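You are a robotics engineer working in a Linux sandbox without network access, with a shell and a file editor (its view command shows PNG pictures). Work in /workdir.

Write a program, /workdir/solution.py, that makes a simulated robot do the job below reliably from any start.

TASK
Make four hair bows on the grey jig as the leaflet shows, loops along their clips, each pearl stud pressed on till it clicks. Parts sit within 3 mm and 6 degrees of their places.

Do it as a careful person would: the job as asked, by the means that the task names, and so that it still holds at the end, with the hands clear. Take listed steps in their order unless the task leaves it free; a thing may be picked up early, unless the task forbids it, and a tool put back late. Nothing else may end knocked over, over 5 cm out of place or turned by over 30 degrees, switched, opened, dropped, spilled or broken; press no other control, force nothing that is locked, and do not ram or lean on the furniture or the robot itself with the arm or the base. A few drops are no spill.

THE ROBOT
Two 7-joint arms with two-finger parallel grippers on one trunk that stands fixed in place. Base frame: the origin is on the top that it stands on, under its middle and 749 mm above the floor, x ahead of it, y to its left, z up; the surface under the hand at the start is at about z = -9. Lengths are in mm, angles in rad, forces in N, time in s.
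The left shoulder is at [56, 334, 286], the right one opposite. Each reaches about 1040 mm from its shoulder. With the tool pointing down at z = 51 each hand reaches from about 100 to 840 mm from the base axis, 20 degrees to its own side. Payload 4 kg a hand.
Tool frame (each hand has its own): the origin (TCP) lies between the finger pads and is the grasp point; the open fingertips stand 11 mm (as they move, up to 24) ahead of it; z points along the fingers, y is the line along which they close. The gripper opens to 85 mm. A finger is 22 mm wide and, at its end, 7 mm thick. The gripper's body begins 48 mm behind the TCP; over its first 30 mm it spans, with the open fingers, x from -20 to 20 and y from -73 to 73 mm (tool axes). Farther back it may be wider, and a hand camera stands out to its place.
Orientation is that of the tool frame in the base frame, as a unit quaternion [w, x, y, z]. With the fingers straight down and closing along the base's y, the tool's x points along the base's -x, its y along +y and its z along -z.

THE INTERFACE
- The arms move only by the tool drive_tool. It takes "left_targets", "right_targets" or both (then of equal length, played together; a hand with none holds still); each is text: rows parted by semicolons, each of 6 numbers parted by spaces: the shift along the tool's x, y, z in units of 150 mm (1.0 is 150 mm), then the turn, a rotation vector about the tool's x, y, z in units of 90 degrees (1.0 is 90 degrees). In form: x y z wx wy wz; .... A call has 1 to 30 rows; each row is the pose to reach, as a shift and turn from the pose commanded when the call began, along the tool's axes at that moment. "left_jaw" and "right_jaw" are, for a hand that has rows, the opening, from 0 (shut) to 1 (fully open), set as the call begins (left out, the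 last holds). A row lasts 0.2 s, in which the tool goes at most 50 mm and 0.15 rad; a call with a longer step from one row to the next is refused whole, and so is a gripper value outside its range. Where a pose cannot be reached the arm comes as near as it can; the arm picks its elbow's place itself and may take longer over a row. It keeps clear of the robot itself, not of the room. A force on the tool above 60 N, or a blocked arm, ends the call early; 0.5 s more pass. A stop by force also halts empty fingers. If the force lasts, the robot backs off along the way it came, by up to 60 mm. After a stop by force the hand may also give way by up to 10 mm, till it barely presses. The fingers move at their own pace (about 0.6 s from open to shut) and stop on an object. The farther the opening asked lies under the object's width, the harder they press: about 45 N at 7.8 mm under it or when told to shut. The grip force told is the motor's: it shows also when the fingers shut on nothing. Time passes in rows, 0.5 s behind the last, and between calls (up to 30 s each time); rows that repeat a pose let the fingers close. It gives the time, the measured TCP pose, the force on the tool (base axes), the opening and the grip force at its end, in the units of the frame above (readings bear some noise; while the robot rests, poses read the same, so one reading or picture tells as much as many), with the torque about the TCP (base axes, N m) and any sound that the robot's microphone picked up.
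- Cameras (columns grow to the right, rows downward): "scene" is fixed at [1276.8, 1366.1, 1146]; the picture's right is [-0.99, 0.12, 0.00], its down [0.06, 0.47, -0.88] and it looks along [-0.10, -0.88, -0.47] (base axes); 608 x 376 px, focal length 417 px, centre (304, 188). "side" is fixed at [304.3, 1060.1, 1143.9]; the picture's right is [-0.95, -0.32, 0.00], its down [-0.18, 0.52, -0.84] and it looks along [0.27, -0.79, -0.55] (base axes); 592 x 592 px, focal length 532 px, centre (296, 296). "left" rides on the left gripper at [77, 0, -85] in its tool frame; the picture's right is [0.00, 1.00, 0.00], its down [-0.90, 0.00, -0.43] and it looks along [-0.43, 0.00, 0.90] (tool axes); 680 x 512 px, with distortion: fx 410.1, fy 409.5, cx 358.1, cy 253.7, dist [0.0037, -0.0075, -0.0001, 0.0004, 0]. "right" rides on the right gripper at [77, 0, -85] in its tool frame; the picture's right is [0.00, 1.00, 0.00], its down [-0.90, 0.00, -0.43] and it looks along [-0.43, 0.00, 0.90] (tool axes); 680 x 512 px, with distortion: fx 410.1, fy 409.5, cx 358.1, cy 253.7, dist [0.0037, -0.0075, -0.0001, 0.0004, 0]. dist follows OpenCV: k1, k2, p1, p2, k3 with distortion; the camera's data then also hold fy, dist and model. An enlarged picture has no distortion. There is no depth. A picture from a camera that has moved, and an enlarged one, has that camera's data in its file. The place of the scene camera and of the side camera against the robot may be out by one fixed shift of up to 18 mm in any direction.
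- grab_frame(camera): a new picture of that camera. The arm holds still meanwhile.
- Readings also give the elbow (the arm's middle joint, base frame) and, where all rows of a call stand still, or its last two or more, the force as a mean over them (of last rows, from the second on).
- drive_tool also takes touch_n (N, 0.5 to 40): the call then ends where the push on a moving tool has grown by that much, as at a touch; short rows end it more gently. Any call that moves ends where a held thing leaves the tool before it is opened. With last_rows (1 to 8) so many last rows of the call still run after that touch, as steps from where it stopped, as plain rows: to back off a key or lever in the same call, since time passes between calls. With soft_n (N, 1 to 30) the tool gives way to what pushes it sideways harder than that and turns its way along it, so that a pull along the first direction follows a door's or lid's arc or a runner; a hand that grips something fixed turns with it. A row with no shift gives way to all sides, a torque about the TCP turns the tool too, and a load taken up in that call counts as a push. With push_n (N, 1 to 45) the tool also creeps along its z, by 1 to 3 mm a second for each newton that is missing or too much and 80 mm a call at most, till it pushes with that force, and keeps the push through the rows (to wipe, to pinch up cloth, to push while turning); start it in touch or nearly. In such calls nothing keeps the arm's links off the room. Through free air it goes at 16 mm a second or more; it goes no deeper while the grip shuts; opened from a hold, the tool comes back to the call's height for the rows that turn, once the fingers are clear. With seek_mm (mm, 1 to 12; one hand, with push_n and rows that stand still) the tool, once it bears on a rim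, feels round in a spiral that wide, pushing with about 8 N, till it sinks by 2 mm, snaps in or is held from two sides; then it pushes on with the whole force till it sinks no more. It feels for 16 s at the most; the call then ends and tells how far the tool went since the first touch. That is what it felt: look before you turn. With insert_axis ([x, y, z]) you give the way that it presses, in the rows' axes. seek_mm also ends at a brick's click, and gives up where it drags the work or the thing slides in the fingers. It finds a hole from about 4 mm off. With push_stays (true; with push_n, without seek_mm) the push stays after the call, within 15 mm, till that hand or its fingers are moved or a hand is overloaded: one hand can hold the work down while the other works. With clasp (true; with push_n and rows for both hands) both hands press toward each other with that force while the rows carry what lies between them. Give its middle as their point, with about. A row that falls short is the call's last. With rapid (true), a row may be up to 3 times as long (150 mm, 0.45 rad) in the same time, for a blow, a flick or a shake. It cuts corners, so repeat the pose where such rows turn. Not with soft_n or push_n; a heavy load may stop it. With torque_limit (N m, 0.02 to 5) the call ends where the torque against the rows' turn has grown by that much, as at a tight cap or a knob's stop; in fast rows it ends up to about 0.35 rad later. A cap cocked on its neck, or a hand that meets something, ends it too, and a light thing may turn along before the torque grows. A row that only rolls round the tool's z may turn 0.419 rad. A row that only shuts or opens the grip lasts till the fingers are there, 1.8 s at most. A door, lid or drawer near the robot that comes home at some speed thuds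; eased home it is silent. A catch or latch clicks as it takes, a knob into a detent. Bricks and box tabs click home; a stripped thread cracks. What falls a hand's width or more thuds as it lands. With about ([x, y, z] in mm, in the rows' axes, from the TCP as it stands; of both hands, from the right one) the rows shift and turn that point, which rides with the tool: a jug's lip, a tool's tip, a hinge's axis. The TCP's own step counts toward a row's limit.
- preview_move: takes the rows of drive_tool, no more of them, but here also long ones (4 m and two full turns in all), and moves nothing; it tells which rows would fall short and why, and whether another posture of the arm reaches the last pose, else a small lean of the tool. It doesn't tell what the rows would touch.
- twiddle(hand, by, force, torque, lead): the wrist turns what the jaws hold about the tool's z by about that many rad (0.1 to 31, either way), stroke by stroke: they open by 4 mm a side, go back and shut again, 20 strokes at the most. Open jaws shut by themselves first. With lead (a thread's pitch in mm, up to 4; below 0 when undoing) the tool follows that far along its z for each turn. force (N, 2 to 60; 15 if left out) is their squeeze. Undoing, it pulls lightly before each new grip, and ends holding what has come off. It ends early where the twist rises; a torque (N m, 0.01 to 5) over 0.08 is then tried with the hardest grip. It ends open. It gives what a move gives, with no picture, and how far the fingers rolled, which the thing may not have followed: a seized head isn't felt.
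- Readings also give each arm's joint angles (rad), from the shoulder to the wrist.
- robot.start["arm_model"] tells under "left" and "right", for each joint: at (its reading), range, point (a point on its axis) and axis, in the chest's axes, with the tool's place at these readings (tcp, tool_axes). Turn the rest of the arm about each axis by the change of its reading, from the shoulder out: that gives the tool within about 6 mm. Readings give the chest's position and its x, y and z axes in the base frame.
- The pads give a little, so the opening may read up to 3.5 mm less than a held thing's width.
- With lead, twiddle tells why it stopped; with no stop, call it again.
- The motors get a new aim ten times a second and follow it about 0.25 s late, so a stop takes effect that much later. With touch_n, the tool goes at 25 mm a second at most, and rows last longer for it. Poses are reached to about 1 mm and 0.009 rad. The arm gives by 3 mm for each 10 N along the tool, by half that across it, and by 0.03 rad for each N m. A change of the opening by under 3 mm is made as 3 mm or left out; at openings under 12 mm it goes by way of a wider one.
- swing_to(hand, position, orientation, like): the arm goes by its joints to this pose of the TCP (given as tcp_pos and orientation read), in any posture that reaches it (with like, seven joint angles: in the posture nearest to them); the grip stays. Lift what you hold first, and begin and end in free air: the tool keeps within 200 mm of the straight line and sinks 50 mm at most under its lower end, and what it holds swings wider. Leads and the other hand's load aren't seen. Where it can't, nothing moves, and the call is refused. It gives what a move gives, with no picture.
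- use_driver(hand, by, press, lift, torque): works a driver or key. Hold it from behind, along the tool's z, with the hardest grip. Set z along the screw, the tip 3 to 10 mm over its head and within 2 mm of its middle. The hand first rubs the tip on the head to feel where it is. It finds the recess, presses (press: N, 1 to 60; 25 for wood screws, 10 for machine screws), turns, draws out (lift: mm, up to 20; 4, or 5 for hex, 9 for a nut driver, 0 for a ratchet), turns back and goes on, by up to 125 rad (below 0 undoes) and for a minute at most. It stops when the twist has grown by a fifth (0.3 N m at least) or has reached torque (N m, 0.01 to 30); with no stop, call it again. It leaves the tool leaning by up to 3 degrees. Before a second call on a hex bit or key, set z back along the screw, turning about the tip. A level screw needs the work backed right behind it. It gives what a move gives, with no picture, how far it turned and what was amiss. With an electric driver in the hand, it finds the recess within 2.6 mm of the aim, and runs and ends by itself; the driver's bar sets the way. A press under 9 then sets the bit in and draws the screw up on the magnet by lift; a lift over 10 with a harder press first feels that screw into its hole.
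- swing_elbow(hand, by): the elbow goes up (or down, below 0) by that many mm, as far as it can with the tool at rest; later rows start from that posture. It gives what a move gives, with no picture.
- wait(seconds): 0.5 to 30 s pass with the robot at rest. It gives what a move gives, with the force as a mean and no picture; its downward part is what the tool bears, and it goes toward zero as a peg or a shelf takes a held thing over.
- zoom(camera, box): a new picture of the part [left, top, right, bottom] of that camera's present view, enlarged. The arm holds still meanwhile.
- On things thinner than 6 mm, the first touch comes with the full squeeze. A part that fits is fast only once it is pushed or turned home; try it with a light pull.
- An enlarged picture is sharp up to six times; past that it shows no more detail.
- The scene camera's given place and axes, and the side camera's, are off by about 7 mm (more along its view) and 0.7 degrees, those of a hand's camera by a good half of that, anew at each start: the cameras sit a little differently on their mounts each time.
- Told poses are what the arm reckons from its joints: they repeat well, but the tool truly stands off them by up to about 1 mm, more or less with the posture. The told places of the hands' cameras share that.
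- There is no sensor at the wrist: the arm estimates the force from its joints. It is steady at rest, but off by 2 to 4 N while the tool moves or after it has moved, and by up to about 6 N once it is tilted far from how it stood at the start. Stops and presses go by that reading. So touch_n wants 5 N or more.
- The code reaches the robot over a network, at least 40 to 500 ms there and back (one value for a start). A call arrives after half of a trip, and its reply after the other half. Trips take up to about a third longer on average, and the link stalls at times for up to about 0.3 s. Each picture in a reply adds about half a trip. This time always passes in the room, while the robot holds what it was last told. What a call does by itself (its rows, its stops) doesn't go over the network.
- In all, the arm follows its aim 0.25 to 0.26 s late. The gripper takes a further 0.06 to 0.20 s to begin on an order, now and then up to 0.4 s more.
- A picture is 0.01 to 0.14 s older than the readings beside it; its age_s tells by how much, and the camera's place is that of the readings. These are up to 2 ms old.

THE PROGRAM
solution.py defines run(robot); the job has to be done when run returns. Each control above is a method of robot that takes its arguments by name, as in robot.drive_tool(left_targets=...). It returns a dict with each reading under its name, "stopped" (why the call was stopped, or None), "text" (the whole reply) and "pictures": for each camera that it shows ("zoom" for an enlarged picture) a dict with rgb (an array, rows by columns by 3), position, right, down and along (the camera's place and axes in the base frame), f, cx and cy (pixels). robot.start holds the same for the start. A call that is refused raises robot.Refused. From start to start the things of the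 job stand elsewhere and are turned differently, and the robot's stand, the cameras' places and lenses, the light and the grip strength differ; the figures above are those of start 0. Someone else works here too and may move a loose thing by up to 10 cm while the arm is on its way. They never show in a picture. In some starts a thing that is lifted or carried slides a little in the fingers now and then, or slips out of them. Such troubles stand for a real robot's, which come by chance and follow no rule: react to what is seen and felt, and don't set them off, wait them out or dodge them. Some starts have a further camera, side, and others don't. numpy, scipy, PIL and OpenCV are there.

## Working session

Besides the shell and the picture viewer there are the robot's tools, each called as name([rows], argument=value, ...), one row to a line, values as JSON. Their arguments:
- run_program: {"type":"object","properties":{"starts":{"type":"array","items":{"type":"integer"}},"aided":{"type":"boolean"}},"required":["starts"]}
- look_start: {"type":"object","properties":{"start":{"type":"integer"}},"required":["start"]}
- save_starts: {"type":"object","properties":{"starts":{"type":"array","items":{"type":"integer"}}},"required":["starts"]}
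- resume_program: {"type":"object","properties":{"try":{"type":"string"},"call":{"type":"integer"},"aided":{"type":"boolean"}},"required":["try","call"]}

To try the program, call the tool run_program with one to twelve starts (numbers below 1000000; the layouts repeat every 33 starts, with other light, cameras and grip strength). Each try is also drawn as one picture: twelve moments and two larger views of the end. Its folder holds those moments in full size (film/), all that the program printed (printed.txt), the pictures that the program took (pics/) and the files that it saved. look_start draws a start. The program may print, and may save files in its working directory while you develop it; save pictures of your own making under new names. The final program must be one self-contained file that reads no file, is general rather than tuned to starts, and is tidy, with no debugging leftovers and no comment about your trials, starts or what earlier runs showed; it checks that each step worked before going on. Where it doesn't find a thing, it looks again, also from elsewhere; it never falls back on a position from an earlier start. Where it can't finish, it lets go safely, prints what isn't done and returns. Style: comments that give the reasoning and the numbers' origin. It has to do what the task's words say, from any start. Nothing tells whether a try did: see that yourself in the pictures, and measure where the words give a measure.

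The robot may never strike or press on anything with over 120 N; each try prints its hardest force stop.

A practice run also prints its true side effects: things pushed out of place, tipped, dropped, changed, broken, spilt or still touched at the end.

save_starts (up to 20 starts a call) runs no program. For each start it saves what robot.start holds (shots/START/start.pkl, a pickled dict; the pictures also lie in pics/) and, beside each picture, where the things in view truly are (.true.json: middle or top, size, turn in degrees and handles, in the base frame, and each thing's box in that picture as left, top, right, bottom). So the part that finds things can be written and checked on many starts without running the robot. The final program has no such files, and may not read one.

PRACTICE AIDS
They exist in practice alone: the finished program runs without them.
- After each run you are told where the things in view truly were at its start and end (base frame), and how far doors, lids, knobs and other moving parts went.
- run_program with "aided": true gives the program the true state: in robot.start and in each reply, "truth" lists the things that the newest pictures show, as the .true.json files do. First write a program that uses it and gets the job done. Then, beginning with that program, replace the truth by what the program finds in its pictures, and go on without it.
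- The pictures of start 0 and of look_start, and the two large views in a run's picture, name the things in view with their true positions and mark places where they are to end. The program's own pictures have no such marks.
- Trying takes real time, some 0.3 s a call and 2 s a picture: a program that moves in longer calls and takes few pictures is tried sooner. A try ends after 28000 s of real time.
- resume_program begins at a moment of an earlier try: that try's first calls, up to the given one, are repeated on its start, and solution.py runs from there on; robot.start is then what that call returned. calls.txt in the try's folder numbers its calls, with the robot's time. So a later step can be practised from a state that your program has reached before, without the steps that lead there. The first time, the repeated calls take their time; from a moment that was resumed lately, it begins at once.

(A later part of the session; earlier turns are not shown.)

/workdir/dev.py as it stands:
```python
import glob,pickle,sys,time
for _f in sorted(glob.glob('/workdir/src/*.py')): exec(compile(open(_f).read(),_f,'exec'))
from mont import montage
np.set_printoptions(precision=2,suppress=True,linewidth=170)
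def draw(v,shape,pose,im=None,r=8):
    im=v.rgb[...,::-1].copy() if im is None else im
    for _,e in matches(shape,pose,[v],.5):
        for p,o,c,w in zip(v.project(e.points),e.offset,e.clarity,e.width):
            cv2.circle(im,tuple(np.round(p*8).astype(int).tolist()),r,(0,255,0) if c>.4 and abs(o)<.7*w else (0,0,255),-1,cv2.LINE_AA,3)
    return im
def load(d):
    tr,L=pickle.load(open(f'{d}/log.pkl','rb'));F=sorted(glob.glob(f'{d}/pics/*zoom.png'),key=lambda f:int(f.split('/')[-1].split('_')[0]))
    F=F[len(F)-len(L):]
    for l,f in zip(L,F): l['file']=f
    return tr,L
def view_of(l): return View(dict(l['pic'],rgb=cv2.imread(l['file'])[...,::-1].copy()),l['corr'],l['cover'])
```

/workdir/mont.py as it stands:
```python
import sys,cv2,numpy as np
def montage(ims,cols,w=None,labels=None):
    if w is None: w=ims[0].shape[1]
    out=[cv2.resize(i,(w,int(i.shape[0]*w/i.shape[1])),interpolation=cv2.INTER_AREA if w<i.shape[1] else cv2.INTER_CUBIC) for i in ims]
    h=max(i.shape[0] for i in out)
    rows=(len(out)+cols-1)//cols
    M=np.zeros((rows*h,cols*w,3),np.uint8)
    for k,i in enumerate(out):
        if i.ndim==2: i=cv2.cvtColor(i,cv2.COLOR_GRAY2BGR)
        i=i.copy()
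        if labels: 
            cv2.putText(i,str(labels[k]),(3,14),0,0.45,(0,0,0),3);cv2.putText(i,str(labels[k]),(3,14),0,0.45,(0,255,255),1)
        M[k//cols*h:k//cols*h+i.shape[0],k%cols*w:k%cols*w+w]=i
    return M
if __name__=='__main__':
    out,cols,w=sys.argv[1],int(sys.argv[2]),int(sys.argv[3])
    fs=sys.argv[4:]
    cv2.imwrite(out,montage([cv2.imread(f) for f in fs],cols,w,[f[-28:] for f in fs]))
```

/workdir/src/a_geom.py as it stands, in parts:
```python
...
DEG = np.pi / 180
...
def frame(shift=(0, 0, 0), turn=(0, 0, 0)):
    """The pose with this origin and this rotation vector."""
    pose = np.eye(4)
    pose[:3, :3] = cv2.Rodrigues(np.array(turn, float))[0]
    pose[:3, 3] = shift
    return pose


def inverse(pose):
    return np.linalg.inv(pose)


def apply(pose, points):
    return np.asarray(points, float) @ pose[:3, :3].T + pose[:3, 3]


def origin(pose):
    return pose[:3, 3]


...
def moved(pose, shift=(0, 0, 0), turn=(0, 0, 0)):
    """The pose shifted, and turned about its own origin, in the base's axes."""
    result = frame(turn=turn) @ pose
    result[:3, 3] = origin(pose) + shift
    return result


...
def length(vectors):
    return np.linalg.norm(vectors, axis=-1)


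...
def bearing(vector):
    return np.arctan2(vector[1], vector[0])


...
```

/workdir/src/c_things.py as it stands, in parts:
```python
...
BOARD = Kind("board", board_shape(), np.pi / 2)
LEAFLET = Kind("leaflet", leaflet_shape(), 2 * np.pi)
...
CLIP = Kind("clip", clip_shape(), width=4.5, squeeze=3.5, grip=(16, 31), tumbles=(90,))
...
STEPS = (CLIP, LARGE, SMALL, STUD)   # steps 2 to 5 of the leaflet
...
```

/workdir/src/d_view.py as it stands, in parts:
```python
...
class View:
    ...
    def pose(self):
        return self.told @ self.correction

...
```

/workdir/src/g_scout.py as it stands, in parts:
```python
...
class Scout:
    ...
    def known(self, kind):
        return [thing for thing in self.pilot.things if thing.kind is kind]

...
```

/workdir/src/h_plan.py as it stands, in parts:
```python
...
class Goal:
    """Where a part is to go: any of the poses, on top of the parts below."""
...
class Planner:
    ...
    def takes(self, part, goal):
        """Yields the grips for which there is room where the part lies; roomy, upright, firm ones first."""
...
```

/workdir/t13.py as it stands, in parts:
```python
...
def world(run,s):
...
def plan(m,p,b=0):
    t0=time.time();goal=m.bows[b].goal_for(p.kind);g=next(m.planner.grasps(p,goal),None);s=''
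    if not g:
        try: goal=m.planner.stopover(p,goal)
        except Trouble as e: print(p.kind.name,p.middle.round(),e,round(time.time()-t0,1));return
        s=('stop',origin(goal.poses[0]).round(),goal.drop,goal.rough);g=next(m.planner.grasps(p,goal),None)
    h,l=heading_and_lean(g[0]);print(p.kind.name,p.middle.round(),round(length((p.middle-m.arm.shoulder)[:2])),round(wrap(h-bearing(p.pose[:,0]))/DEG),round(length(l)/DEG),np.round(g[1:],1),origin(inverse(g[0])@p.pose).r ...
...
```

run_program(starts=[85,116,99,100,101,102,103,104])

```text
start 85: the program ran to its end; ended at 1656 s after 1088 calls; force stops 0; side effects: none; picture: runs/028_start85/film.png
truly, at the start (base frame, mm): bow jig middle [419.0, 72.0, 4.0], turned -144.0 degrees; bow clip middle [466.0, -294.0, 1.0], turned -66.0 degrees; large ribbon loop middle [567.0, -106.0, 7.0], turned 130.0 degrees; small ribbon loop middle [261.0, 178.0, 7.0], turned 136.0 degrees; bow clip middle [606.0, -231.0, 22.0], turned 134.0 degrees; large ribbon loop middle [609.0, -66.0, 7.0], turned 132.0 degrees; small ribbon loop middle [217.0, 140.0, 7.0], turned 133.0 degrees; bow clip middle [661.0, -198.0, 22.0], turned 48.0 degrees; large ribbon loop middle [483.0, -186.0, 7.0], turned 134.0 degrees; small ribbon loop middle [362.0, 242.0, 7.0], turned -45.0 degrees; bow clip middle [690.0, -151.0, 22.0], turned 130.0 degrees; large ribbon loop middle [525.0, -146.0, 7.0], turned 136.0 degrees; small ribbon loop middle [305.0, 216.0, 7.0], turned 127.0 degrees; pearl stud middle [146.0, 191.0, 9.0], turned 23.0 degrees; pearl stud middle [138.0, 235.0, 9.0], turned -151.0 degrees; pearl stud middle [243.0, 267.0, 9.0], turned -103.0 degrees
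truly, at the end (base frame, mm): bow jig middle [419.0, 72.0, 4.0], turned -144.0 degrees; bow clip middle [466.0, -294.0, 1.0], turned -66.0 degrees; large ribbon loop middle [443.0, 137.0, 27.0], turned -144.0 degrees; small ribbon loop middle [443.0, 137.0, 38.0], turned 37.0 degrees; bow clip middle [395.0, 7.0, 30.0], turned -144.0 degrees; large ribbon loop middle [609.0, -66.0, 7.0], turned 133.0 degrees; small ribbon loop middle [217.0, 140.0, 7.0], turned 133.0 degrees; bow clip middle [489.0, 76.0, 30.0], turned 36.0 degrees; large ribbon loop middle [490.0, 76.0, 27.0], turned -144.0 degrees; small ribbon loop middle [489.0, 75.0, 38.0], turned -143.0 degrees; bow clip middle [443.0, 137.0, 30.0], turned -144.0 degrees; large ribbon loop middle [396.0, 7.0, 27.0], turned -144.0 degrees; small ribbon loop middle [395.0, 6.0, 38.0], turned 37.0 degrees; pearl stud middle [395.0, 7.0, 51.0], turned 29.0 degrees; pearl stud middle [138.0, 235.0, 9.0], turned -151.0 degrees; pearl stud middle [489.0, 76.0, 51.0], turned -127.0 degrees
The clip for bow 3: the fingers can't get at it
The clip for bow 3: the fingers can't get at it
The clip for bow 4: the fingers can't get at it
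The clip for bow 4: the fingers can't get at it
The clip for bow 4: the fingers can't get at it
The clip for bow 4: the fingers can't get at it
The clip for bow 4: the fingers can't get at it
The clip for bow 4: the fingers can't get at it
The clip for bow 4: the fingers can't get at it
The clip for bow 4: the fingers can't get at it
The clip for bow 4: the fingers can't get at it
The clip for bow 4: the fingers can't get at it
The clip for bow 4: the fingers can't get at it
The clip for bow 4: the fingers can't get at it
The clip for bow 4: the fingers can't get at it
The clip for bow 4: the fingers can't get at it
Not done: all from the clip for bow 4 on.

start 116: the program ran to its end; ended at 1294 s after 910 calls; force stops 0; side effects: none; picture: runs/028_start116/film.png
truly, at the start (base frame, mm): bow jig middle [434.0, -36.0, 3.0], turned 138.0 degrees; bow clip middle [669.0, -327.0, 21.0], turned -25.0 degrees; large ribbon loop middle [649.0, -146.0, 6.0], turned 134.0 degrees; small ribbon loop middle [245.0, 129.0, 5.0], turned 142.0 degrees; bow clip middle [706.0, -293.0, 21.0], turned -178.0 degrees; large ribbon loop middle [688.0, -104.0, 6.0], turned 136.0 degrees; small ribbon loop middle [205.0, 86.0, 5.0], turned 139.0 degrees; bow clip middle [734.0, -226.0, 21.0], turned 136.0 degrees; large ribbon loop middle [598.0, -365.0, -2.0], turned 97.0 degrees; small ribbon loop middle [315.0, 314.0, -3.0], turned 152.0 degrees; bow clip middle [801.0, -212.0, 21.0], turned 45.0 degrees; large ribbon loop middle [609.0, -189.0, 6.0], turned 140.0 degrees; small ribbon loop middle [284.0, 171.0, 5.0], turned 133.0 degrees; pearl stud middle [176.0, 141.0, 8.0], turned 84.0 degrees; pearl stud middle [296.0, 248.0, 8.0], turned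 -158.0 degrees; pearl stud middle [231.0, 189.0, 8.0], turned 54.0 degrees
truly, at the end (base frame, mm): bow jig middle [433.0, -36.0, 3.0], turned 138.0 degrees; bow clip middle [502.0, -46.0, 29.0], turned -42.0 degrees; large ribbon loop middle [503.0, -46.0, 26.0], turned 138.0 degrees; small ribbon loop middle [502.0, -46.0, 36.0], turned -40.0 degrees; bow clip middle [416.0, 32.0, 29.0], turned 138.0 degrees; large ribbon loop middle [416.0, 33.0, 26.0], turned 137.0 degrees; small ribbon loop middle [416.0, 33.0, 36.0], turned -42.0 degrees; bow clip middle [365.0, -25.0, 29.0], turned 138.0 degrees; large ribbon loop middle [451.0, -103.0, 26.0], turned 139.0 degrees; small ribbon loop middle [452.0, -102.0, 36.0], turned -42.0 degrees; bow clip middle [452.0, -103.0, 29.0], turned 138.0 degrees; large ribbon loop middle [366.0, -25.0, 26.0], turned 138.0 degrees; small ribbon loop middle [365.0, -25.0, 36.0], turned -42.0 degrees; pearl stud middle [365.0, -25.0, 50.0], turned 43.0 degrees; pearl stud middle [502.0, -46.0, 50.0], turned 161.0 degrees; pearl stud middle [416.0, 32.0, 50.0], turned 14.0 degrees
The small loop for bow 2: it isn't under the fingers
All four bows are made.

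start 99: the program ran to its end; ended at 1488 s after 969 calls; force stops 0; side effects: none; picture: runs/028_start99/film.png
truly, at the start (base frame, mm): bow jig middle [446.0, -50.0, 2.0], turned 137.0 degrees; bow clip middle [553.0, -390.0, 12.0], turned -128.0 degrees; large ribbon loop middle [674.0, -163.0, 5.0], turned 147.0 degrees; small ribbon loop middle [260.0, 95.0, 4.0], turned 134.0 degrees; bow clip middle [719.0, -278.0, 20.0], turned 123.0 degrees; large ribbon loop middle [703.0, -112.0, 5.0], turned 149.0 degrees; small ribbon loop middle [222.0, 63.0, 4.0], turned 136.0 degrees; bow clip middle [776.0, -252.0, 20.0], turned -24.0 degrees; large ribbon loop middle [616.0, -263.0, 5.0], turned 151.0 degrees; small ribbon loop middle [354.0, 174.0, 4.0], turned -60.0 degrees; bow clip middle [754.0, -310.0, 20.0], turned -122.0 degrees; large ribbon loop middle [645.0, -213.0, 5.0], turned 153.0 degrees; small ribbon loop middle [306.0, 143.0, 4.0], turned 129.0 degrees; pearl stud middle [245.0, 182.0, 7.0], turned 168.0 degrees; pearl stud middle [350.0, 292.0, -1.0], turned -150.0 degrees; pearl stud middle [268.0, 262.0, 7.0], turned 157.0 degrees
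truly, at the end (base frame, mm): bow jig middle [446.0, -50.0, 2.0], turned 137.0 degrees; bow clip middle [379.0, -38.0, 28.0], turned -43.0 degrees; large ribbon loop middle [516.0, -63.0, 25.0], turned 137.0 degrees; small ribbon loop middle [516.0, -63.0, 35.0], turned -44.0 degrees; bow clip middle [431.0, 18.0, 28.0], turned 137.0 degrees; large ribbon loop middle [430.0, 18.0, 25.0], turned 135.0 degrees; small ribbon loop middle [431.0, 18.0, 35.0], turned 137.0 degrees; bow clip middle [515.0, -62.0, 28.0], turned -43.0 degrees; large ribbon loop middle [463.0, -117.0, 25.0], turned 137.0 degrees; small ribbon loop middle [463.0, -117.0, 35.0], turned 137.0 degrees; bow clip middle [463.0, -117.0, 28.0], turned -43.0 degrees; large ribbon loop middle [379.0, -38.0, 25.0], turned 137.0 degrees; small ribbon loop middle [379.0, -38.0, 35.0], turned -43.0 degrees; pearl stud middle [379.0, -38.0, 49.0], turned 133.0 degrees; pearl stud middle [515.0, -62.0, 49.0], turned 167.0 degrees; pearl stud middle [463.0, -117.0, 49.0], turned 100.0 degrees
The clip for bow 3: stopped in row 4 (right hand): the held thing left the tool; the commanded pose is now the measured one
The clip for bow 3: stopped in row 4 (right hand): the held thing left the tool; the commanded pose is now the measured one
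The clip for bow 4: stopped in row 4 (right hand): the held thing left the tool; the commanded pose is now the measured one
The small loop for bow 2: stopped in row 4 (right hand): the held thing left the tool; the commanded pose is now the measured one
All four bows are made.

start 100: the program ran to its end; ended at 1642 s after 1170 calls; force stops 0; side effects: none; picture: runs/028_start100/film.png
truly, at the start (base frame, mm): bow jig middle [441.0, -44.0, 5.0], turned 136.0 degrees; bow clip middle [619.0, -266.0, 23.0], turned 33.0 degrees; large ribbon loop middle [680.0, -162.0, 8.0], turned 131.0 degrees; small ribbon loop middle [231.0, 216.0, 7.0], turned -41.0 degrees; bow clip middle [705.0, -270.0, 23.0], turned 46.0 degrees; large ribbon loop middle [722.0, -122.0, 8.0], turned 133.0 degrees; small ribbon loop middle [229.0, 82.0, 7.0], turned 138.0 degrees; bow clip middle [769.0, -164.0, 23.0], turned 48.0 degrees; large ribbon loop middle [595.0, -419.0, 0.0], turned -141.0 degrees; small ribbon loop middle [349.0, 207.0, 7.0], turned 135.0 degrees; bow clip middle [803.0, -206.0, 23.0], turned 131.0 degrees; large ribbon loop middle [639.0, -203.0, 8.0], turned 137.0 degrees; small ribbon loop middle [340.0, 316.0, -1.0], turned 162.0 degrees; pearl stud middle [350.0, 157.0, 10.0], turned 150.0 degrees; pearl stud middle [312.0, 176.0, 10.0], turned 71.0 degrees; pearl stud middle [239.0, 268.0, 10.0], turned 64.0 degrees
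truly, at the end (base frame, mm): bow jig middle [441.0, -44.0, 5.0], turned 136.0 degrees; bow clip middle [373.0, -30.0, 31.0], turned 136.0 degrees; large ribbon loop middle [508.0, -56.0, 28.0], turned 136.0 degrees; small ribbon loop middle [508.0, -56.0, 38.0], turned 137.0 degrees; bow clip middle [509.0, -56.0, 31.0], turned 136.0 degrees; large ribbon loop middle [427.0, 24.0, 28.0], turned 136.0 degrees; small ribbon loop middle [426.0, 24.0, 38.0], turned -44.0 degrees; bow clip middle [426.0, 24.0, 31.0], turned 136.0 degrees; large ribbon loop middle [457.0, -111.0, 28.0], turned 136.0 degrees; small ribbon loop middle [457.0, -112.0, 38.0], turned -46.0 degrees; bow clip middle [457.0, -111.0, 31.0], turned 136.0 degrees; large ribbon loop middle [373.0, -30.0, 28.0], turned 136.0 degrees; small ribbon loop middle [372.0, -30.0, 38.0], turned 136.0 degrees; pearl stud middle [373.0, -30.0, 52.0], turned 137.0 degrees; pearl stud middle [426.0, 24.0, 52.0], turned 57.0 degrees; pearl stud middle [457.0, -111.0, 52.0], turned 20.0 degrees
The clip for bow 1: stopped in row 4 (right hand): the held thing left the tool; the commanded pose is now the measured one
The clip for bow 1: stopped in row 4 (right hand): the held thing left the tool; the commanded pose is now the measured one
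The clip for bow 2: stopped in row 3 (right hand): the held thing left the tool; the commanded pose is now the measured one
The clip for bow 2: it isn't where it was seen
All four bows are made.

start 101: the program ran to its end; ended at 1340 s after 885 calls; force stops 0; side effects: none; picture: runs/028_start101/film.png
truly, at the start (base frame, mm): bow jig middle [452.0, -28.0, 6.0], turned 139.0 degrees; bow clip middle [577.0, -285.0, 16.0], turned -102.0 degrees; large ribbon loop middle [687.0, -136.0, 9.0], turned 132.0 degrees; small ribbon loop middle [404.0, 262.0, 0.0], turned -135.0 degrees; bow clip middle [685.0, -258.0, 24.0], turned -108.0 degrees; large ribbon loop middle [728.0, -95.0, 9.0], turned 134.0 degrees; small ribbon loop middle [239.0, 86.0, 8.0], turned 137.0 degrees; bow clip middle [822.0, -190.0, 24.0], turned -135.0 degrees; large ribbon loop middle [605.0, -219.0, 9.0], turned 136.0 degrees; small ribbon loop middle [291.0, 110.0, 8.0], turned 131.0 degrees; bow clip middle [733.0, -186.0, 24.0], turned -132.0 degrees; large ribbon loop middle [646.0, -177.0, 9.0], turned 138.0 degrees; small ribbon loop middle [290.0, 307.0, 8.0], turned 132.0 degrees; pearl stud middle [171.0, 135.0, 11.0], turned -139.0 degrees; pearl stud middle [256.0, 229.0, 11.0], turned -93.0 degrees; pearl stud middle [193.0, 64.0, 3.0], turned -86.0 degrees
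truly, at the end (base frame, mm): bow jig middle [452.0, -28.0, 6.0], turned 139.0 degrees; bow clip middle [383.0, -18.0, 32.0], turned -41.0 degrees; large ribbon loop middle [522.0, -37.0, 29.0], turned 139.0 degrees; small ribbon loop middle [521.0, -36.0, 39.0], turned 137.0 degrees; bow clip middle [521.0, -37.0, 32.0], turned -41.0 degrees; large ribbon loop middle [433.0, 38.0, 29.0], turned 139.0 degrees; small ribbon loop middle [433.0, 38.0, 39.0], turned -41.0 degrees; bow clip middle [471.0, -94.0, 32.0], turned -41.0 degrees; large ribbon loop middle [471.0, -94.0, 29.0], turned 138.0 degrees; small ribbon loop middle [471.0, -95.0, 39.0], turned -39.0 degrees; bow clip middle [433.0, 38.0, 32.0], turned -41.0 degrees; large ribbon loop middle [383.0, -18.0, 29.0], turned 139.0 degrees; small ribbon loop middle [383.0, -18.0, 39.0], turned -41.0 degrees; pearl stud middle [471.0, -94.0, 52.0], turned -180.0 degrees; pearl stud middle [521.0, -37.0, 52.0], turned -134.0 degrees; pearl stud middle [433.0, 38.0, 52.0], turned -97.0 degrees
All four bows are made.

start 102: the program ran to its end; ended at 5720 s after 1971 calls; force stops 0; side effects: none; picture: runs/028_start102/film.png
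truly, at the start (base frame, mm): bow jig middle [469.0, -62.0, 3.0], turned 135.0 degrees; bow clip middle [683.0, -336.0, 21.0], turned 126.0 degrees; large ribbon loop middle [716.0, -175.0, 6.0], turned 120.0 degrees; small ribbon loop middle [277.0, 115.0, 6.0], turned 143.0 degrees; bow clip middle [720.0, -312.0, 21.0], turned -47.0 degrees; large ribbon loop middle [765.0, -143.0, 6.0], turned 122.0 degrees; small ribbon loop middle [238.0, 72.0, 6.0], turned 140.0 degrees; bow clip middle [780.0, -273.0, 21.0], turned 122.0 degrees; large ribbon loop middle [596.0, -423.0, -2.0], turned -40.0 degrees; small ribbon loop middle [355.0, 201.0, 6.0], turned 137.0 degrees; bow clip middle [829.0, -241.0, 21.0], turned 120.0 degrees; large ribbon loop middle [675.0, -242.0, 6.0], turned 144.0 degrees; small ribbon loop middle [397.0, 278.0, -2.0], turned 148.0 degrees; pearl stud middle [335.0, 104.0, 8.0], turned -136.0 degrees; pearl stud middle [326.0, 315.0, 0.0], turned 76.0 degrees; pearl stud middle [366.0, 141.0, 8.0], turned -51.0 degrees
truly, at the end (base frame, mm): bow jig middle [469.0, -62.0, 3.0], turned 135.0 degrees; bow clip middle [401.0, -47.0, 29.0], turned 135.0 degrees; large ribbon loop middle [537.0, -76.0, 26.0], turned -45.0 degrees; small ribbon loop middle [537.0, -76.0, 37.0], turned -45.0 degrees; bow clip middle [381.0, -161.0, 0.0], turned -2.0 degrees; large ribbon loop middle [455.0, 5.0, 26.0], turned 136.0 degrees; small ribbon loop middle [456.0, 6.0, 37.0], turned -46.0 degrees; bow clip middle [456.0, 6.0, 29.0], turned 135.0 degrees; large ribbon loop middle [596.0, -423.0, -2.0], turned -40.0 degrees; small ribbon loop middle [355.0, 201.0, 6.0], turned 137.0 degrees; bow clip middle [537.0, -76.0, 29.0], turned 135.0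 degrees; large ribbon loop middle [402.0, -47.0, 26.0], turned 135.0 degrees; small ribbon loop middle [401.0, -46.0, 37.0], turned -44.0 degrees; pearl stud middle [401.0, -47.0, 50.0], turned -148.0 degrees; pearl stud middle [326.0, 315.0, 0.0], turned 76.0 degrees; pearl stud middle [537.0, -76.0, 50.0], turned 124.0 degrees
The clip for bow 1: stopped in row 11 (right hand): the held thing left the tool; the commanded pose is now the measured one
The clip for bow 3: stopped in row 4 (right hand): the held thing left the tool; the commanded pose is now the measured one
The clip for bow 4: no such part is in sight
The clip for bow 4: no such part is in sight
The clip for bow 4: no such part is in sight
The clip for bow 4: no such part is in sight
The large loop for bow 3: stopped in row 4 (right hand): the held thing left the tool; the commanded pose is now the measured one
Not done: all from the clip for bow 4 on.

start 103: the program ran to its end; ended at 1179 s after 906 calls; force stops 0; side effects: none; picture: runs/028_start103/film.png
truly, at the start (base frame, mm): bow jig middle [449.0, -86.0, 8.0], turned 141.0 degrees; bow clip middle [583.0, -278.0, 26.0], turned 72.0 degrees; large ribbon loop middle [672.0, -192.0, 11.0], turned 138.0 degrees; small ribbon loop middle [217.0, 191.0, 10.0], turned 67.0 degrees; bow clip middle [726.0, -311.0, 26.0], turned 142.0 degrees; large ribbon loop middle [709.0, -147.0, 11.0], turned 140.0 degrees; small ribbon loop middle [227.0, 21.0, 10.0], turned 143.0 degrees; bow clip middle [590.0, -155.0, 18.0], turned -130.0 degrees; large ribbon loop middle [616.0, -414.0, 3.0], turned -70.0 degrees; small ribbon loop middle [344.0, 140.0, 10.0], turned -31.0 degrees; bow clip middle [834.0, -154.0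, 4.0], turned 139.0 degrees; large ribbon loop middle [635.0, -237.0, 11.0], turned 144.0 degrees; small ribbon loop middle [275.0, 170.0, 10.0], turned -124.0 degrees; pearl stud middle [116.0, 51.0, 5.0], turned -55.0 degrees; pearl stud middle [287.0, 123.0, 13.0], turned 19.0 degrees; pearl stud middle [412.0, 189.0, 5.0], turned 160.0 degrees
truly, at the end (base frame, mm): bow jig middle [449.0, -86.0, 8.0], turned 141.0 degrees; bow clip middle [428.0, -20.0, 34.0], turned 141.0 degrees; large ribbon loop middle [518.0, -93.0, 31.0], turned 140.0 degrees; small ribbon loop middle [518.0, -94.0, 41.0], turned -40.0 degrees; bow clip middle [518.0, -93.0, 34.0], turned 141.0 degrees; large ribbon loop middle [428.0, -20.0, 31.0], turned 141.0 degrees; small ribbon loop middle [428.0, -20.0, 41.0], turned -39.0 degrees; bow clip middle [380.0, -79.0, 34.0], turned -39.0 degrees; large ribbon loop middle [470.0, -152.0, 31.0], turned -39.0 degrees; small ribbon loop middle [470.0, -152.0, 41.0], turned -38.0 degrees; bow clip middle [470.0, -152.0, 34.0], turned 141.0 degrees; large ribbon loop middle [381.0, -80.0, 31.0], turned 141.0 degrees; small ribbon loop middle [381.0, -79.0, 41.0], turned 141.0 degrees; pearl stud middle [470.0, -152.0, 54.0], turned -94.0 degrees; pearl stud middle [428.0, -20.0, 54.0], turned 9.0 degrees; pearl stud middle [518.0, -93.0, 54.0], turned 121.0 degrees
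All four bows are made.

start 104: the program ran to its end; ended at 1239 s after 962 calls; force stops 0; side effects: none; picture: runs/028_start104/film.png
truly, at the start (base frame, mm): bow jig middle [472.0, 10.0, 3.0], turned -140.0 degrees; bow clip middle [693.0, -272.0, 21.0], turned 127.0 degrees; large ribbon loop middle [723.0, -110.0, 6.0], turned 121.0 degrees; small ribbon loop middle [278.0, 134.0, 6.0], turned 136.0 degrees; bow clip middle [769.0, -249.0, 21.0], turned -7.0 degrees; large ribbon loop middle [771.0, -78.0, 6.0], turned 123.0 degrees; small ribbon loop middle [235.0, 96.0, 6.0], turned 133.0 degrees; bow clip middle [778.0, -188.0, 21.0], turned -148.0 degrees; large ribbon loop middle [595.0, -443.0, -2.0], turned 148.0 degrees; small ribbon loop middle [381.0, 200.0, 7.0], turned -123.0 degrees; bow clip middle [837.0, -175.0, 21.0], turned 121.0 degrees; large ribbon loop middle [675.0, -143.0, 6.0], turned 127.0 degrees; small ribbon loop middle [322.0, 172.0, 6.0], turned 127.0 degrees; pearl stud middle [239.0, 179.0, 8.0], turned -60.0 degrees; pearl stud middle [313.0, 307.0, 8.0], turned -159.0 degrees; pearl stud middle [318.0, 237.0, 8.0], turned -117.0 degrees
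truly, at the end (base frame, mm): bow jig middle [472.0, 9.0, 3.0], turned -140.0 degrees; bow clip middle [541.0, 18.0, 29.0], turned -140.0 degrees; large ribbon loop middle [493.0, 76.0, 26.0], turned -139.0 degrees; small ribbon loop middle [493.0, 76.0, 37.0], turned 41.0 degrees; bow clip middle [452.0, -56.0, 29.0], turned 40.0 degrees; large ribbon loop middle [404.0, 1.0, 26.0], turned -140.0 degrees; small ribbon loop middle [404.0, 1.0, 37.0], turned 40.0 degrees; bow clip middle [492.0, 76.0, 29.0], turned -140.0 degrees; large ribbon loop middle [542.0, 18.0, 26.0], turned -139.0 degrees; small ribbon loop middle [541.0, 18.0, 37.0], turned -139.0 degrees; bow clip middle [404.0, 1.0, 29.0], turned -140.0 degrees; large ribbon loop middle [452.0, -56.0, 26.0], turned -140.0 degrees; small ribbon loop middle [453.0, -56.0, 37.0], turned 40.0 degrees; pearl stud middle [541.0, 18.0, 50.0], turned -110.0 degrees; pearl stud middle [404.0, 1.0, 50.0], turned -174.0 degrees; pearl stud middle [452.0, -56.0, 50.0], turned -162.0 degrees
The stud for bow 4: it isn't under the fingers
All four bows are made.
```

View /workdir/runs/028_start85/film.png

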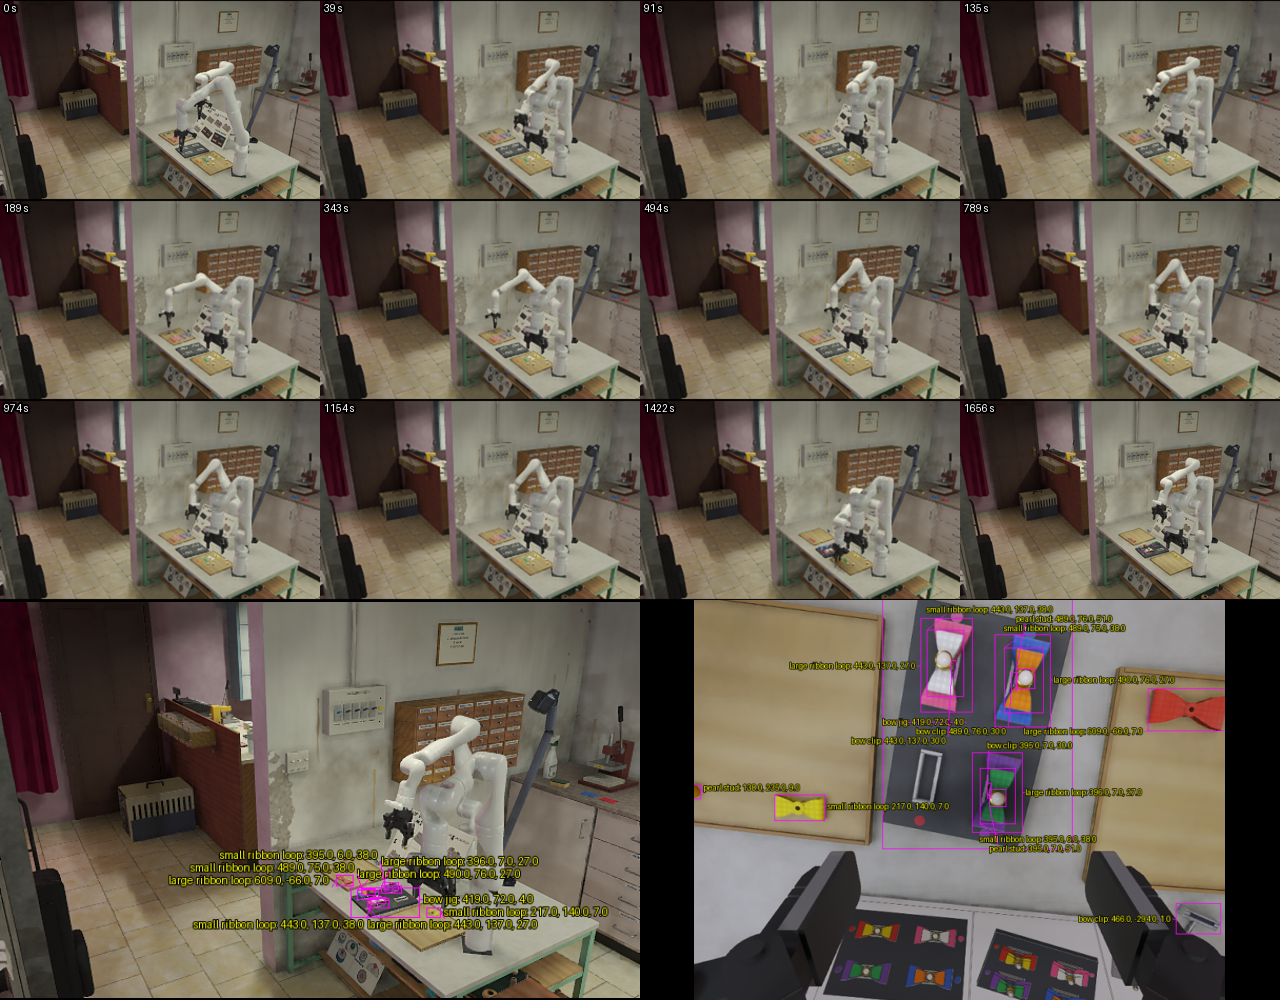

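View /workdir/runs/028_start102/film.png

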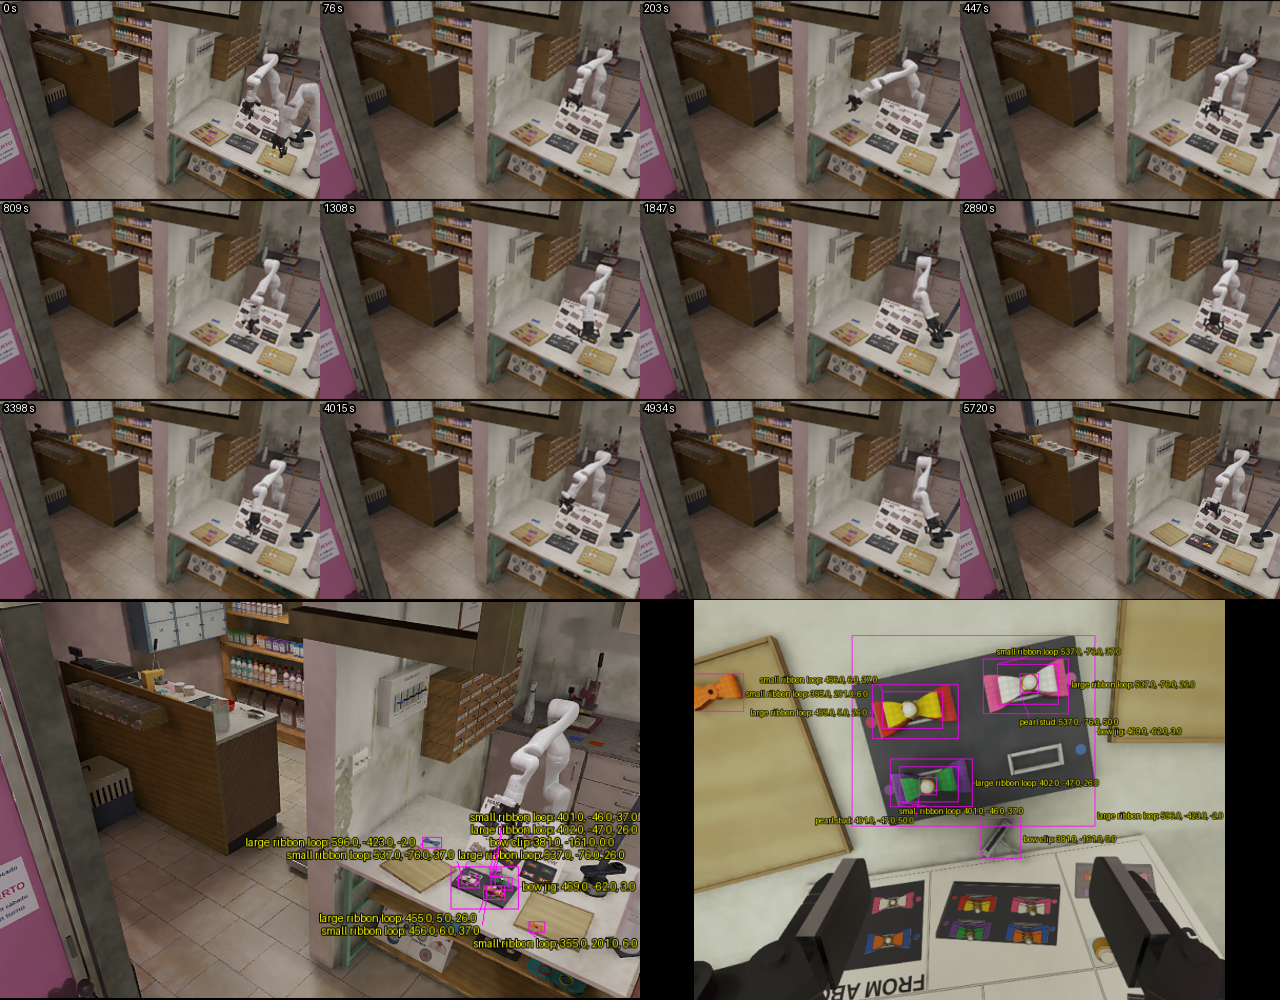

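```bash
cd /workdir; ls runs/028_start85 runs/028_start85/film; ls runs/028_start85/pics | wc -l; ls runs/028_start102/pics | wc -l; cat show.py; cat t13.py; cat devhook.py
```

```text
runs/028_start85:
calls.txt
film
film.png
pics
printed.txt
solution.py

runs/028_start85/film:
00_0s.png
01_39s.png
02_91s.png
03_135s.png
04_189s.png
05_343s.png
06_494s.png
07_789s.png
08_974s.png
09_1154s.png
10_1422s.png
11_1656s.png
556
1458
# show.py run_dir width cols [raw] n|a-b|tag ...
from dev import *
d,w,c,*A=sys.argv[1:];tr,L=load('runs/'+d);N=[];raw='raw' in A
for a in A:
    if a[0].isdigit(): r=list(map(int,a.split('-')));N+=range(r[0],r[-1]+1)
    else: N+=[i for i,l in enumerate(L) if l['tag']==a]
ims=[]
for n in N:
    v=view_of(L[n]);im=v.rgb[...,::-1].copy();best={}
    for name,pose,r,*_ in L[n]['fits']:
        if r>=best.get(name,(0,-1))[1]: best[name]=(pose,r)
    if not raw:
      for name,(pose,r) in best.items(): s=globals()[name];im=draw(v,getattr(s,'shape',s),pose,im,10)
    ims.append(im)
cv2.imwrite('tmp/m.png',montage(ims,int(c),int(w),[f"{n} {L[n]['tag']}" for n in N]))
from dev import *
import types
def put(m,t):
    for k in STEPS:
        if k.name.split()[0] in t['name']:
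            p=moved(frame(turn=(t.get('tilt',0)*DEG,0,0)),turn=t['yaw']*DEG*UP);x=Thing(k,moved(p,t['centre']-apply(p,k.shape.middle)));m.pilot.things.append(x)
            x.mounted=min(length((x.middle-origin(b.site))[:2]) for b in m.bows)<4
def world(run,s):
    tr,L=load(f'runs/{run}_start{s}')
    arm=Arm(types.SimpleNamespace(start=pickle.load(open(f'shots/{s%33}/start.pkl','rb'))),'right');m=Maker(arm);P=m.pilot
    F=sorted([f for l in L[2:] for f in l['fits']],key=lambda f:-f[2])
    for f in F:
        k={'JIG':JIG,'BOARD':BOARD,'PRINT':LEAFLET}.get(f[0])
        if k and f[2]>.5 and not any(t.kind is k and length(origin(t.pose)-origin(f[1]))<200 for t in P.things): P.things.append(Thing(k,f[1]))
    jig=m.scout.jig=m.scout.known(JIG)[0];P.table=jig.pose[2,3]-16;P.things.append(Thing(COLUMN,frame((56,334,0))))
    m.bows=[Bow(i,frame(origin(jig.pose),bearing(jig.pose[:,0])*UP)@frame(n),[]) for i,n in enumerate(NESTS)]
    for t in tr: put(m,t)
    return m
def plan(m,p,b=0):
    t0=time.time();goal=m.bows[b].goal_for(p.kind);g=next(m.planner.grasps(p,goal),None);s=''
    if not g:
        try: goal=m.planner.stopover(p,goal)
        except Trouble as e: print(p.kind.name,p.middle.round(),e,round(time.time()-t0,1));return
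        s=('stop',origin(goal.poses[0]).round(),goal.drop,goal.rough);g=next(m.planner.grasps(p,goal),None)
    h,l=heading_and_lean(g[0]);print(p.kind.name,p.middle.round(),round(length((p.middle-m.arm.shoulder)[:2])),round(wrap(h-bearing(p.pose[:,0]))/DEG),round(length(l)/DEG),np.round(g[1:],1),origin(inverse(g[0])@p.pose).round(1),*s,round(time.time()-t0,1))
if __name__=='__main__':
    m=world('020',40);print([(t.kind.name,origin(t.pose)) for t in m.pilot.things if t.kind not in STEPS])
    p=min(m.scout.known(SMALL),key=lambda p:p.middle[0]);plan(m,p)
    print([any(m.planner.takes(p,Goal([p.pose],rough=r))) for r in (0,1)])
    for B in m.scout.known(BOARD): print(apply(inverse(B.pose),p.middle),bearing((inverse(B.pose)@p.pose)[:,0])/DEG)
    for d in (130,115,100,85):
        for k,r in ((STUD,0),(STUD,1),(SMALL,0)):
            plan(m,Thing(k,rests_of(k,np.array((56,334,m.pilot.table))+d*towards(-40*DEG))[r]))
# ---- dev only ----
import pickle, sys, time, traceback
LIMIT=globals().get("LIMIT",2200);LOG=[];_run=run;_picture=Arm.picture;_note=Arm.note;_follow=Arm.follow;_swing=Arm.swing;_can=Arm.can_follow
np.set_printoptions(precision=2,suppress=True,linewidth=200)
class _Robot:
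    def __init__(s,r): s._r=r;s.start=r.start;s.Refused=r.Refused;s.last=None;s.t=0;s.n=0
    def __getattr__(s,k):
        f=getattr(s._r,k)
        def g(**kw):
            s.n+=1
            if s.t>LIMIT or time.process_time()>LIMIT*.8: raise SystemExit('dev limit')
            try:o=f(**kw)
            except s.Refused as e: print('DBG refused',k,e);raise
            s.last=o;s.t=o.get('time',s.t)
            for l in o['text'].split('\n'):
                if l.startswith('heard') or ('stopped' in l and 'as much as was asked' not in l) or 'out of reach' in l or 'fall short' in l or 'would meet' in l: print('DBG !!',k,l[:260])
            return o
        return g
TRUTH=[]
def T(part,tool=None):
    """measured minus true"""
    c=[t for t in TRUTH if part.kind.name.split()[0] in t['name']]
    if not c: return ''
    t=min(c,key=lambda t:length(t['centre']-part.middle));d=part.middle-t['centre']
    if length(d)>25: return 'T?'
    if tool is not None: d=d@tool[:3,:3]
    return 'T%s yaw %.1f tilt %d'%(d.round(1),wrap(bearing(part.pose[:,0])/DEG-t['yaw'],180) if part.kind.period else 0,t.get('tilt',0))
def picture(self,point,radius):
    v=_picture(self,point,radius);TRUTH[:]=self.robot.last.get('truth') or [];f=sys._getframe(1)
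    while f.f_code.co_name in('look','<listcomp>','<genexpr>'): f=f.f_back
    v.n=len(LOG);o=self.robot.last
    LOG.append(dict(tag=f.f_code.co_name,pic={k:x for k,x in o['pictures']['zoom'].items() if k!='rgb'},cover=v.cover,corr=self.correction,point=np.array(point),tool=self.pose,truth=o.get('truth'),t=self.robot.t,call=self.robot.n,fits=[]))
    return v
Arm.picture=picture
_agreement=agreement
def agreement(shape,pose,views,piece=None):
    r=_agreement(shape,pose,views,piece)
    if 1:
        name=[k for k,x in globals().items() if x is shape or getattr(x,'shape',None) is shape];name=name[0] if name else 'LARGE' if shape.radius>36 else 'SMALL'
        for v in views: LOG[v.n]['fits'].append((name,pose,r))
    return r
def swing(self,tool):
    q=self.joints;_swing(self,tool);print('DBG swing',q,self.joints,self.robot.last['stopped'] or '')
Arm.swing=swing
class _Out:
    def __init__(s,r,out): s.f=open('log.txt','w');s.r=r;s.out=out;s.buf=''
    def write(s,x):
        s.buf+=x
        if s.buf.endswith('\n'):
            if not s.buf.startswith('DBG'):
                s.k=getattr(s,'k',0)+1
                if s.k<5 or not s.buf.startswith('The '): s.out.write(s.buf[:100].rstrip()+'\n')
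            s.f.write('%6.1f #%d %s'%(s.r.t,len(LOG)-1,s.buf.replace('DBG ','')));s.buf='';s.f.flush()
    def flush(s): pass
def run(robot):
    r=_Robot(robot);out=sys.stdout;sys.stdout=_Out(r,out);t0=time.process_time()
    try:_run(r)
    except Exception: print('DBG',traceback.format_exc());raise
    finally:
        print('DBG cpu',time.process_time()-t0);sys.stdout=out;pickle.dump((robot.start.get('truth'),LOG),open('log.pkl','wb'))
```

```bash
cd /workdir && cat dev.py; grep -n "466\|46[0-9]\. *-29" runs/022_start85/log.txt | head -20 | cut -c1-220; cat tr.sh lg.sh; ls runs/028_start102/pics | head -5; cat runs/028_start102/pics/$(ls runs/028_start102/pics | grep json | sed -n 10p); grep -n "left the tool" runs/028_start102/calls.txt | cut -c1-200; sed -n 1,8p runs/028_start102/calls.txt | cut -c1-200
```

```text
import glob,pickle,sys,time
for _f in sorted(glob.glob('/workdir/src/*.py')): exec(compile(open(_f).read(),_f,'exec'))
from mont import montage
np.set_printoptions(precision=2,suppress=True,linewidth=170)
def draw(v,shape,pose,im=None,r=8):
    im=v.rgb[...,::-1].copy() if im is None else im
    for _,e in matches(shape,pose,[v],.5):
        for p,o,c,w in zip(v.project(e.points),e.offset,e.clarity,e.width):
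            cv2.circle(im,tuple(np.round(p*8).astype(int).tolist()),r,(0,255,0) if c>.4 and abs(o)<.7*w else (0,0,255),-1,cv2.LINE_AA,3)
    return im
def load(d):
    tr,L=pickle.load(open(f'{d}/log.pkl','rb'));F=sorted(glob.glob(f'{d}/pics/*zoom.png'),key=lambda f:int(f.split('/')[-1].split('_')[0]))
    F=F[len(F)-len(L):]
    for l,f in zip(L,F): l['file']=f
    return tr,L
def view_of(l): return View(dict(l['pic'],rgb=cv2.imread(l['file'])[...,::-1].copy()),l['corr'],l['cover'])
47: 120.5 #44 cand clip 220 [ 466. -293.    5.] 90 [0.53 0.43 0.72 0.79] T[-0.4  1.3  3.8] yaw -0.5 tilt 90
50: 127.7 #47 conf clip [ 467. -295.    0.] [5.83 0.8 ] T[ 0.5 -1.5 -0.9] yaw -1.3 tilt 90
53: 127.7 #47 new clip [ 467. -295.    0.]
#!/bin/bash
# tr.sh run: troubles per start, counted, with the first time
for d in /workdir/runs/$1_start*; do echo "== $(basename $d) $(tail -1 $d/log.txt | cut -c1-24)"; grep -E "^ *[0-9.]+ #-?[0-9]+ [A-Z]" $d/log.txt | sed -E 's/stopped in row [0-9]+ \(right hand\): //; s/; the commanded.*//' | awk '{t=$1" "$2; $1="";$2=""; if(!($0 in c)){o[n++]=$0; f[$0]=t}; c[$0]++} END{for(i=0;i<n;i++) print f[o[i]], "x" c[o[i]], substr(o[i],3,95)}' | head -${2:-8}; done
#!/bin/bash
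# lg.sh run_start t0 t1 [exclude regex]
awk -v a=${2:-0} -v b=${3:-99999} '$1+0>=a && $1+0<=b' /workdir/runs/$1/log.txt | grep -Ev "!! preview| cand | colours |${4:-zzzz}" | cut -c1-${W:-150}
000_left.json
000_left.png
000_right.json
000_right.png
000_scene.json
{"position": [439.6, 20.5, 295.6], "right": [0.5384, -0.8427, -0.0034], "down": [-0.8115, -0.5196, 0.2673], "along": [-0.2271, -0.1411, -0.9636], "f": 582.7, "cx": 166.2, "cy": 361.8, "age_s": 0.103}1 7.9 s swing_to
2 9.7 s drive_tool
3 17.6 s swing_to
4 17.8 s preview_move
5 19.3 s drive_tool
6 19.4 s zoom
7 21.1 s preview_move
8 23.0 s drive_tool
```

```bash
cd /workdir && grep -n "clip" runs/022_start85/log.txt | grep -v "cand\|conf" | head -40 | cut -c1-200; cat > t20.py <<'EOF'
from t13 import *
m=world('022',85);print([(t.kind.name,origin(t.pose),bearing(t.pose[:,0])/DEG) for t in m.pilot.things if t.kind not in STEPS])
p=min(m.scout.known(CLIP),key=lambda p:length(p.middle-(466,-294,0)));print(p.middle,p.pose)
for flip in (0,1):
    if flip:
        q=p.pose@frame(turn=(np.pi,0,0));p.pose=moved(q,p.middle-apply(q,CLIP.shape.middle))
    plan(m,p)
    print([any(m.planner.takes(p,Goal([p.pose],rough=r))) for r in (0,1)])
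print(apply(inverse(m.scout.known(LEAFLET)[0].pose),p.middle))
for B in m.scout.known(BOARD): print(apply(inverse(B.pose),p.middle),bearing((inverse(B.pose)@p.pose)[:,0])/DEG)
EOF
python3 t20.py
```

```text
53: 127.7 #47 new clip [ 467. -295.    0.]
66: 144.0 #60 new clip [ 662. -199.   21.]
69: 144.0 #60 new clip [ 691. -152.   20.]
70: 144.0 #60 new clip [ 607. -235.   16.]
71: 144.0 #60 ==== clip 0
72: 154.3 #62 measure clip 2 [ 690.67 -150.97    2.61] [8.93 0.57 0.78] T[ 0.5 -0.1  1.6] yaw 0.3 tilt 0
80: 181.8 #68 measure clip 2 [443.16 137.64   9.17] [15.49  2.12  0.8 ] T[-0.3  0.1  0.2] yaw 0.7 tilt 0
83: 181.8 #68 ==== clip 1
84: 187.8 #70 measure clip 2 [ 661.48 -197.71    1.91] [8.23 0.39 0.85] T[0.3 0.3 0.9] yaw -0.6 tilt 0
92: 215.1 #76 measure clip 2 [488.34  75.25   8.13] [14.44  0.08  0.85] T[ 0.4  0.3 -0.9] yaw -0.3 tilt 0
95: 215.1 #76 ==== clip 2
96: 228.6 #80 measure clip 4 [ 485.94 -285.95   -1.1 ] [ 5.22 86.54  0.72] T[ 0.8 -0.4 -0.8] yaw -0.2 tilt 90
103: 267.2 #82 ==== clip 2
104: 272.6 #84 measure clip 2 [ 605.99 -231.65    2.  ] [8.32 0.74 0.75] T[ 0.1 -0.4  1. ] yaw 0.6 tilt 0
112: 305.6 #90 measure clip 2 [394.54   6.18  10.2 ] [16.52  0.97  0.83] T[-0.1  0.3  1.2] yaw 0.3 tilt 0
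115: 305.6 #90 ==== clip 3
118: 332.6 #94 measure clip 4 [ 648.17 -161.43    8.72] [15.04 88.42  0.66] T[-0.2 -0.1  0.3] yaw -0.5 tilt 90
128: 387.2 #100 measure clip 2 [351.06  67.9   10.39] [16.7   0.49  0.85] T[-0.1 -0.2  1.4] yaw 0.0 tilt 0
[('leaflet', array([ 313.01, -125.1 ,   -6.11]), np.float64(132.3220047337523)), ('jig', array([419.2 ,  71.57,   9.68]), np.float64(36.31358962998212)), ('board', array([ 577.62, -158.73,   -6.1 ]), np.float64(43.40419706278572)), ('board', array([252.79, 230.87,  -6.45]), np.float64(41.14863824121644)), ('column', array([ 56., 334.,   0.]), np.float64(0.0))]
[ 466. -294.    1.] [[   0.41    0.     -0.91  485.18]
 [  -0.91    0.     -0.41 -285.46]
 [   0.      1.      0.      1.  ]
 [   0.      0.      0.      1.  ]]
clip [ 466. -294.    1.] 407 -90 6 [ 4.5 12.5] [27.3 -0.  17.7] stop [ 398. -128.    0.] 0.0 False 5.6
[True, True]
clip [ 466. -294.    1.] 407 -90 0 [ 4.5 13.5] [-31.    0.   19.5] stop [ 370. -101.    0.] 0.0 False 3.5
[True, True]
[-227.91    0.62    6.56]
[-174.04  -21.58    7.01] -109.40420754776622
[-184.83 -535.53    6.66] -107.14865531520803
```

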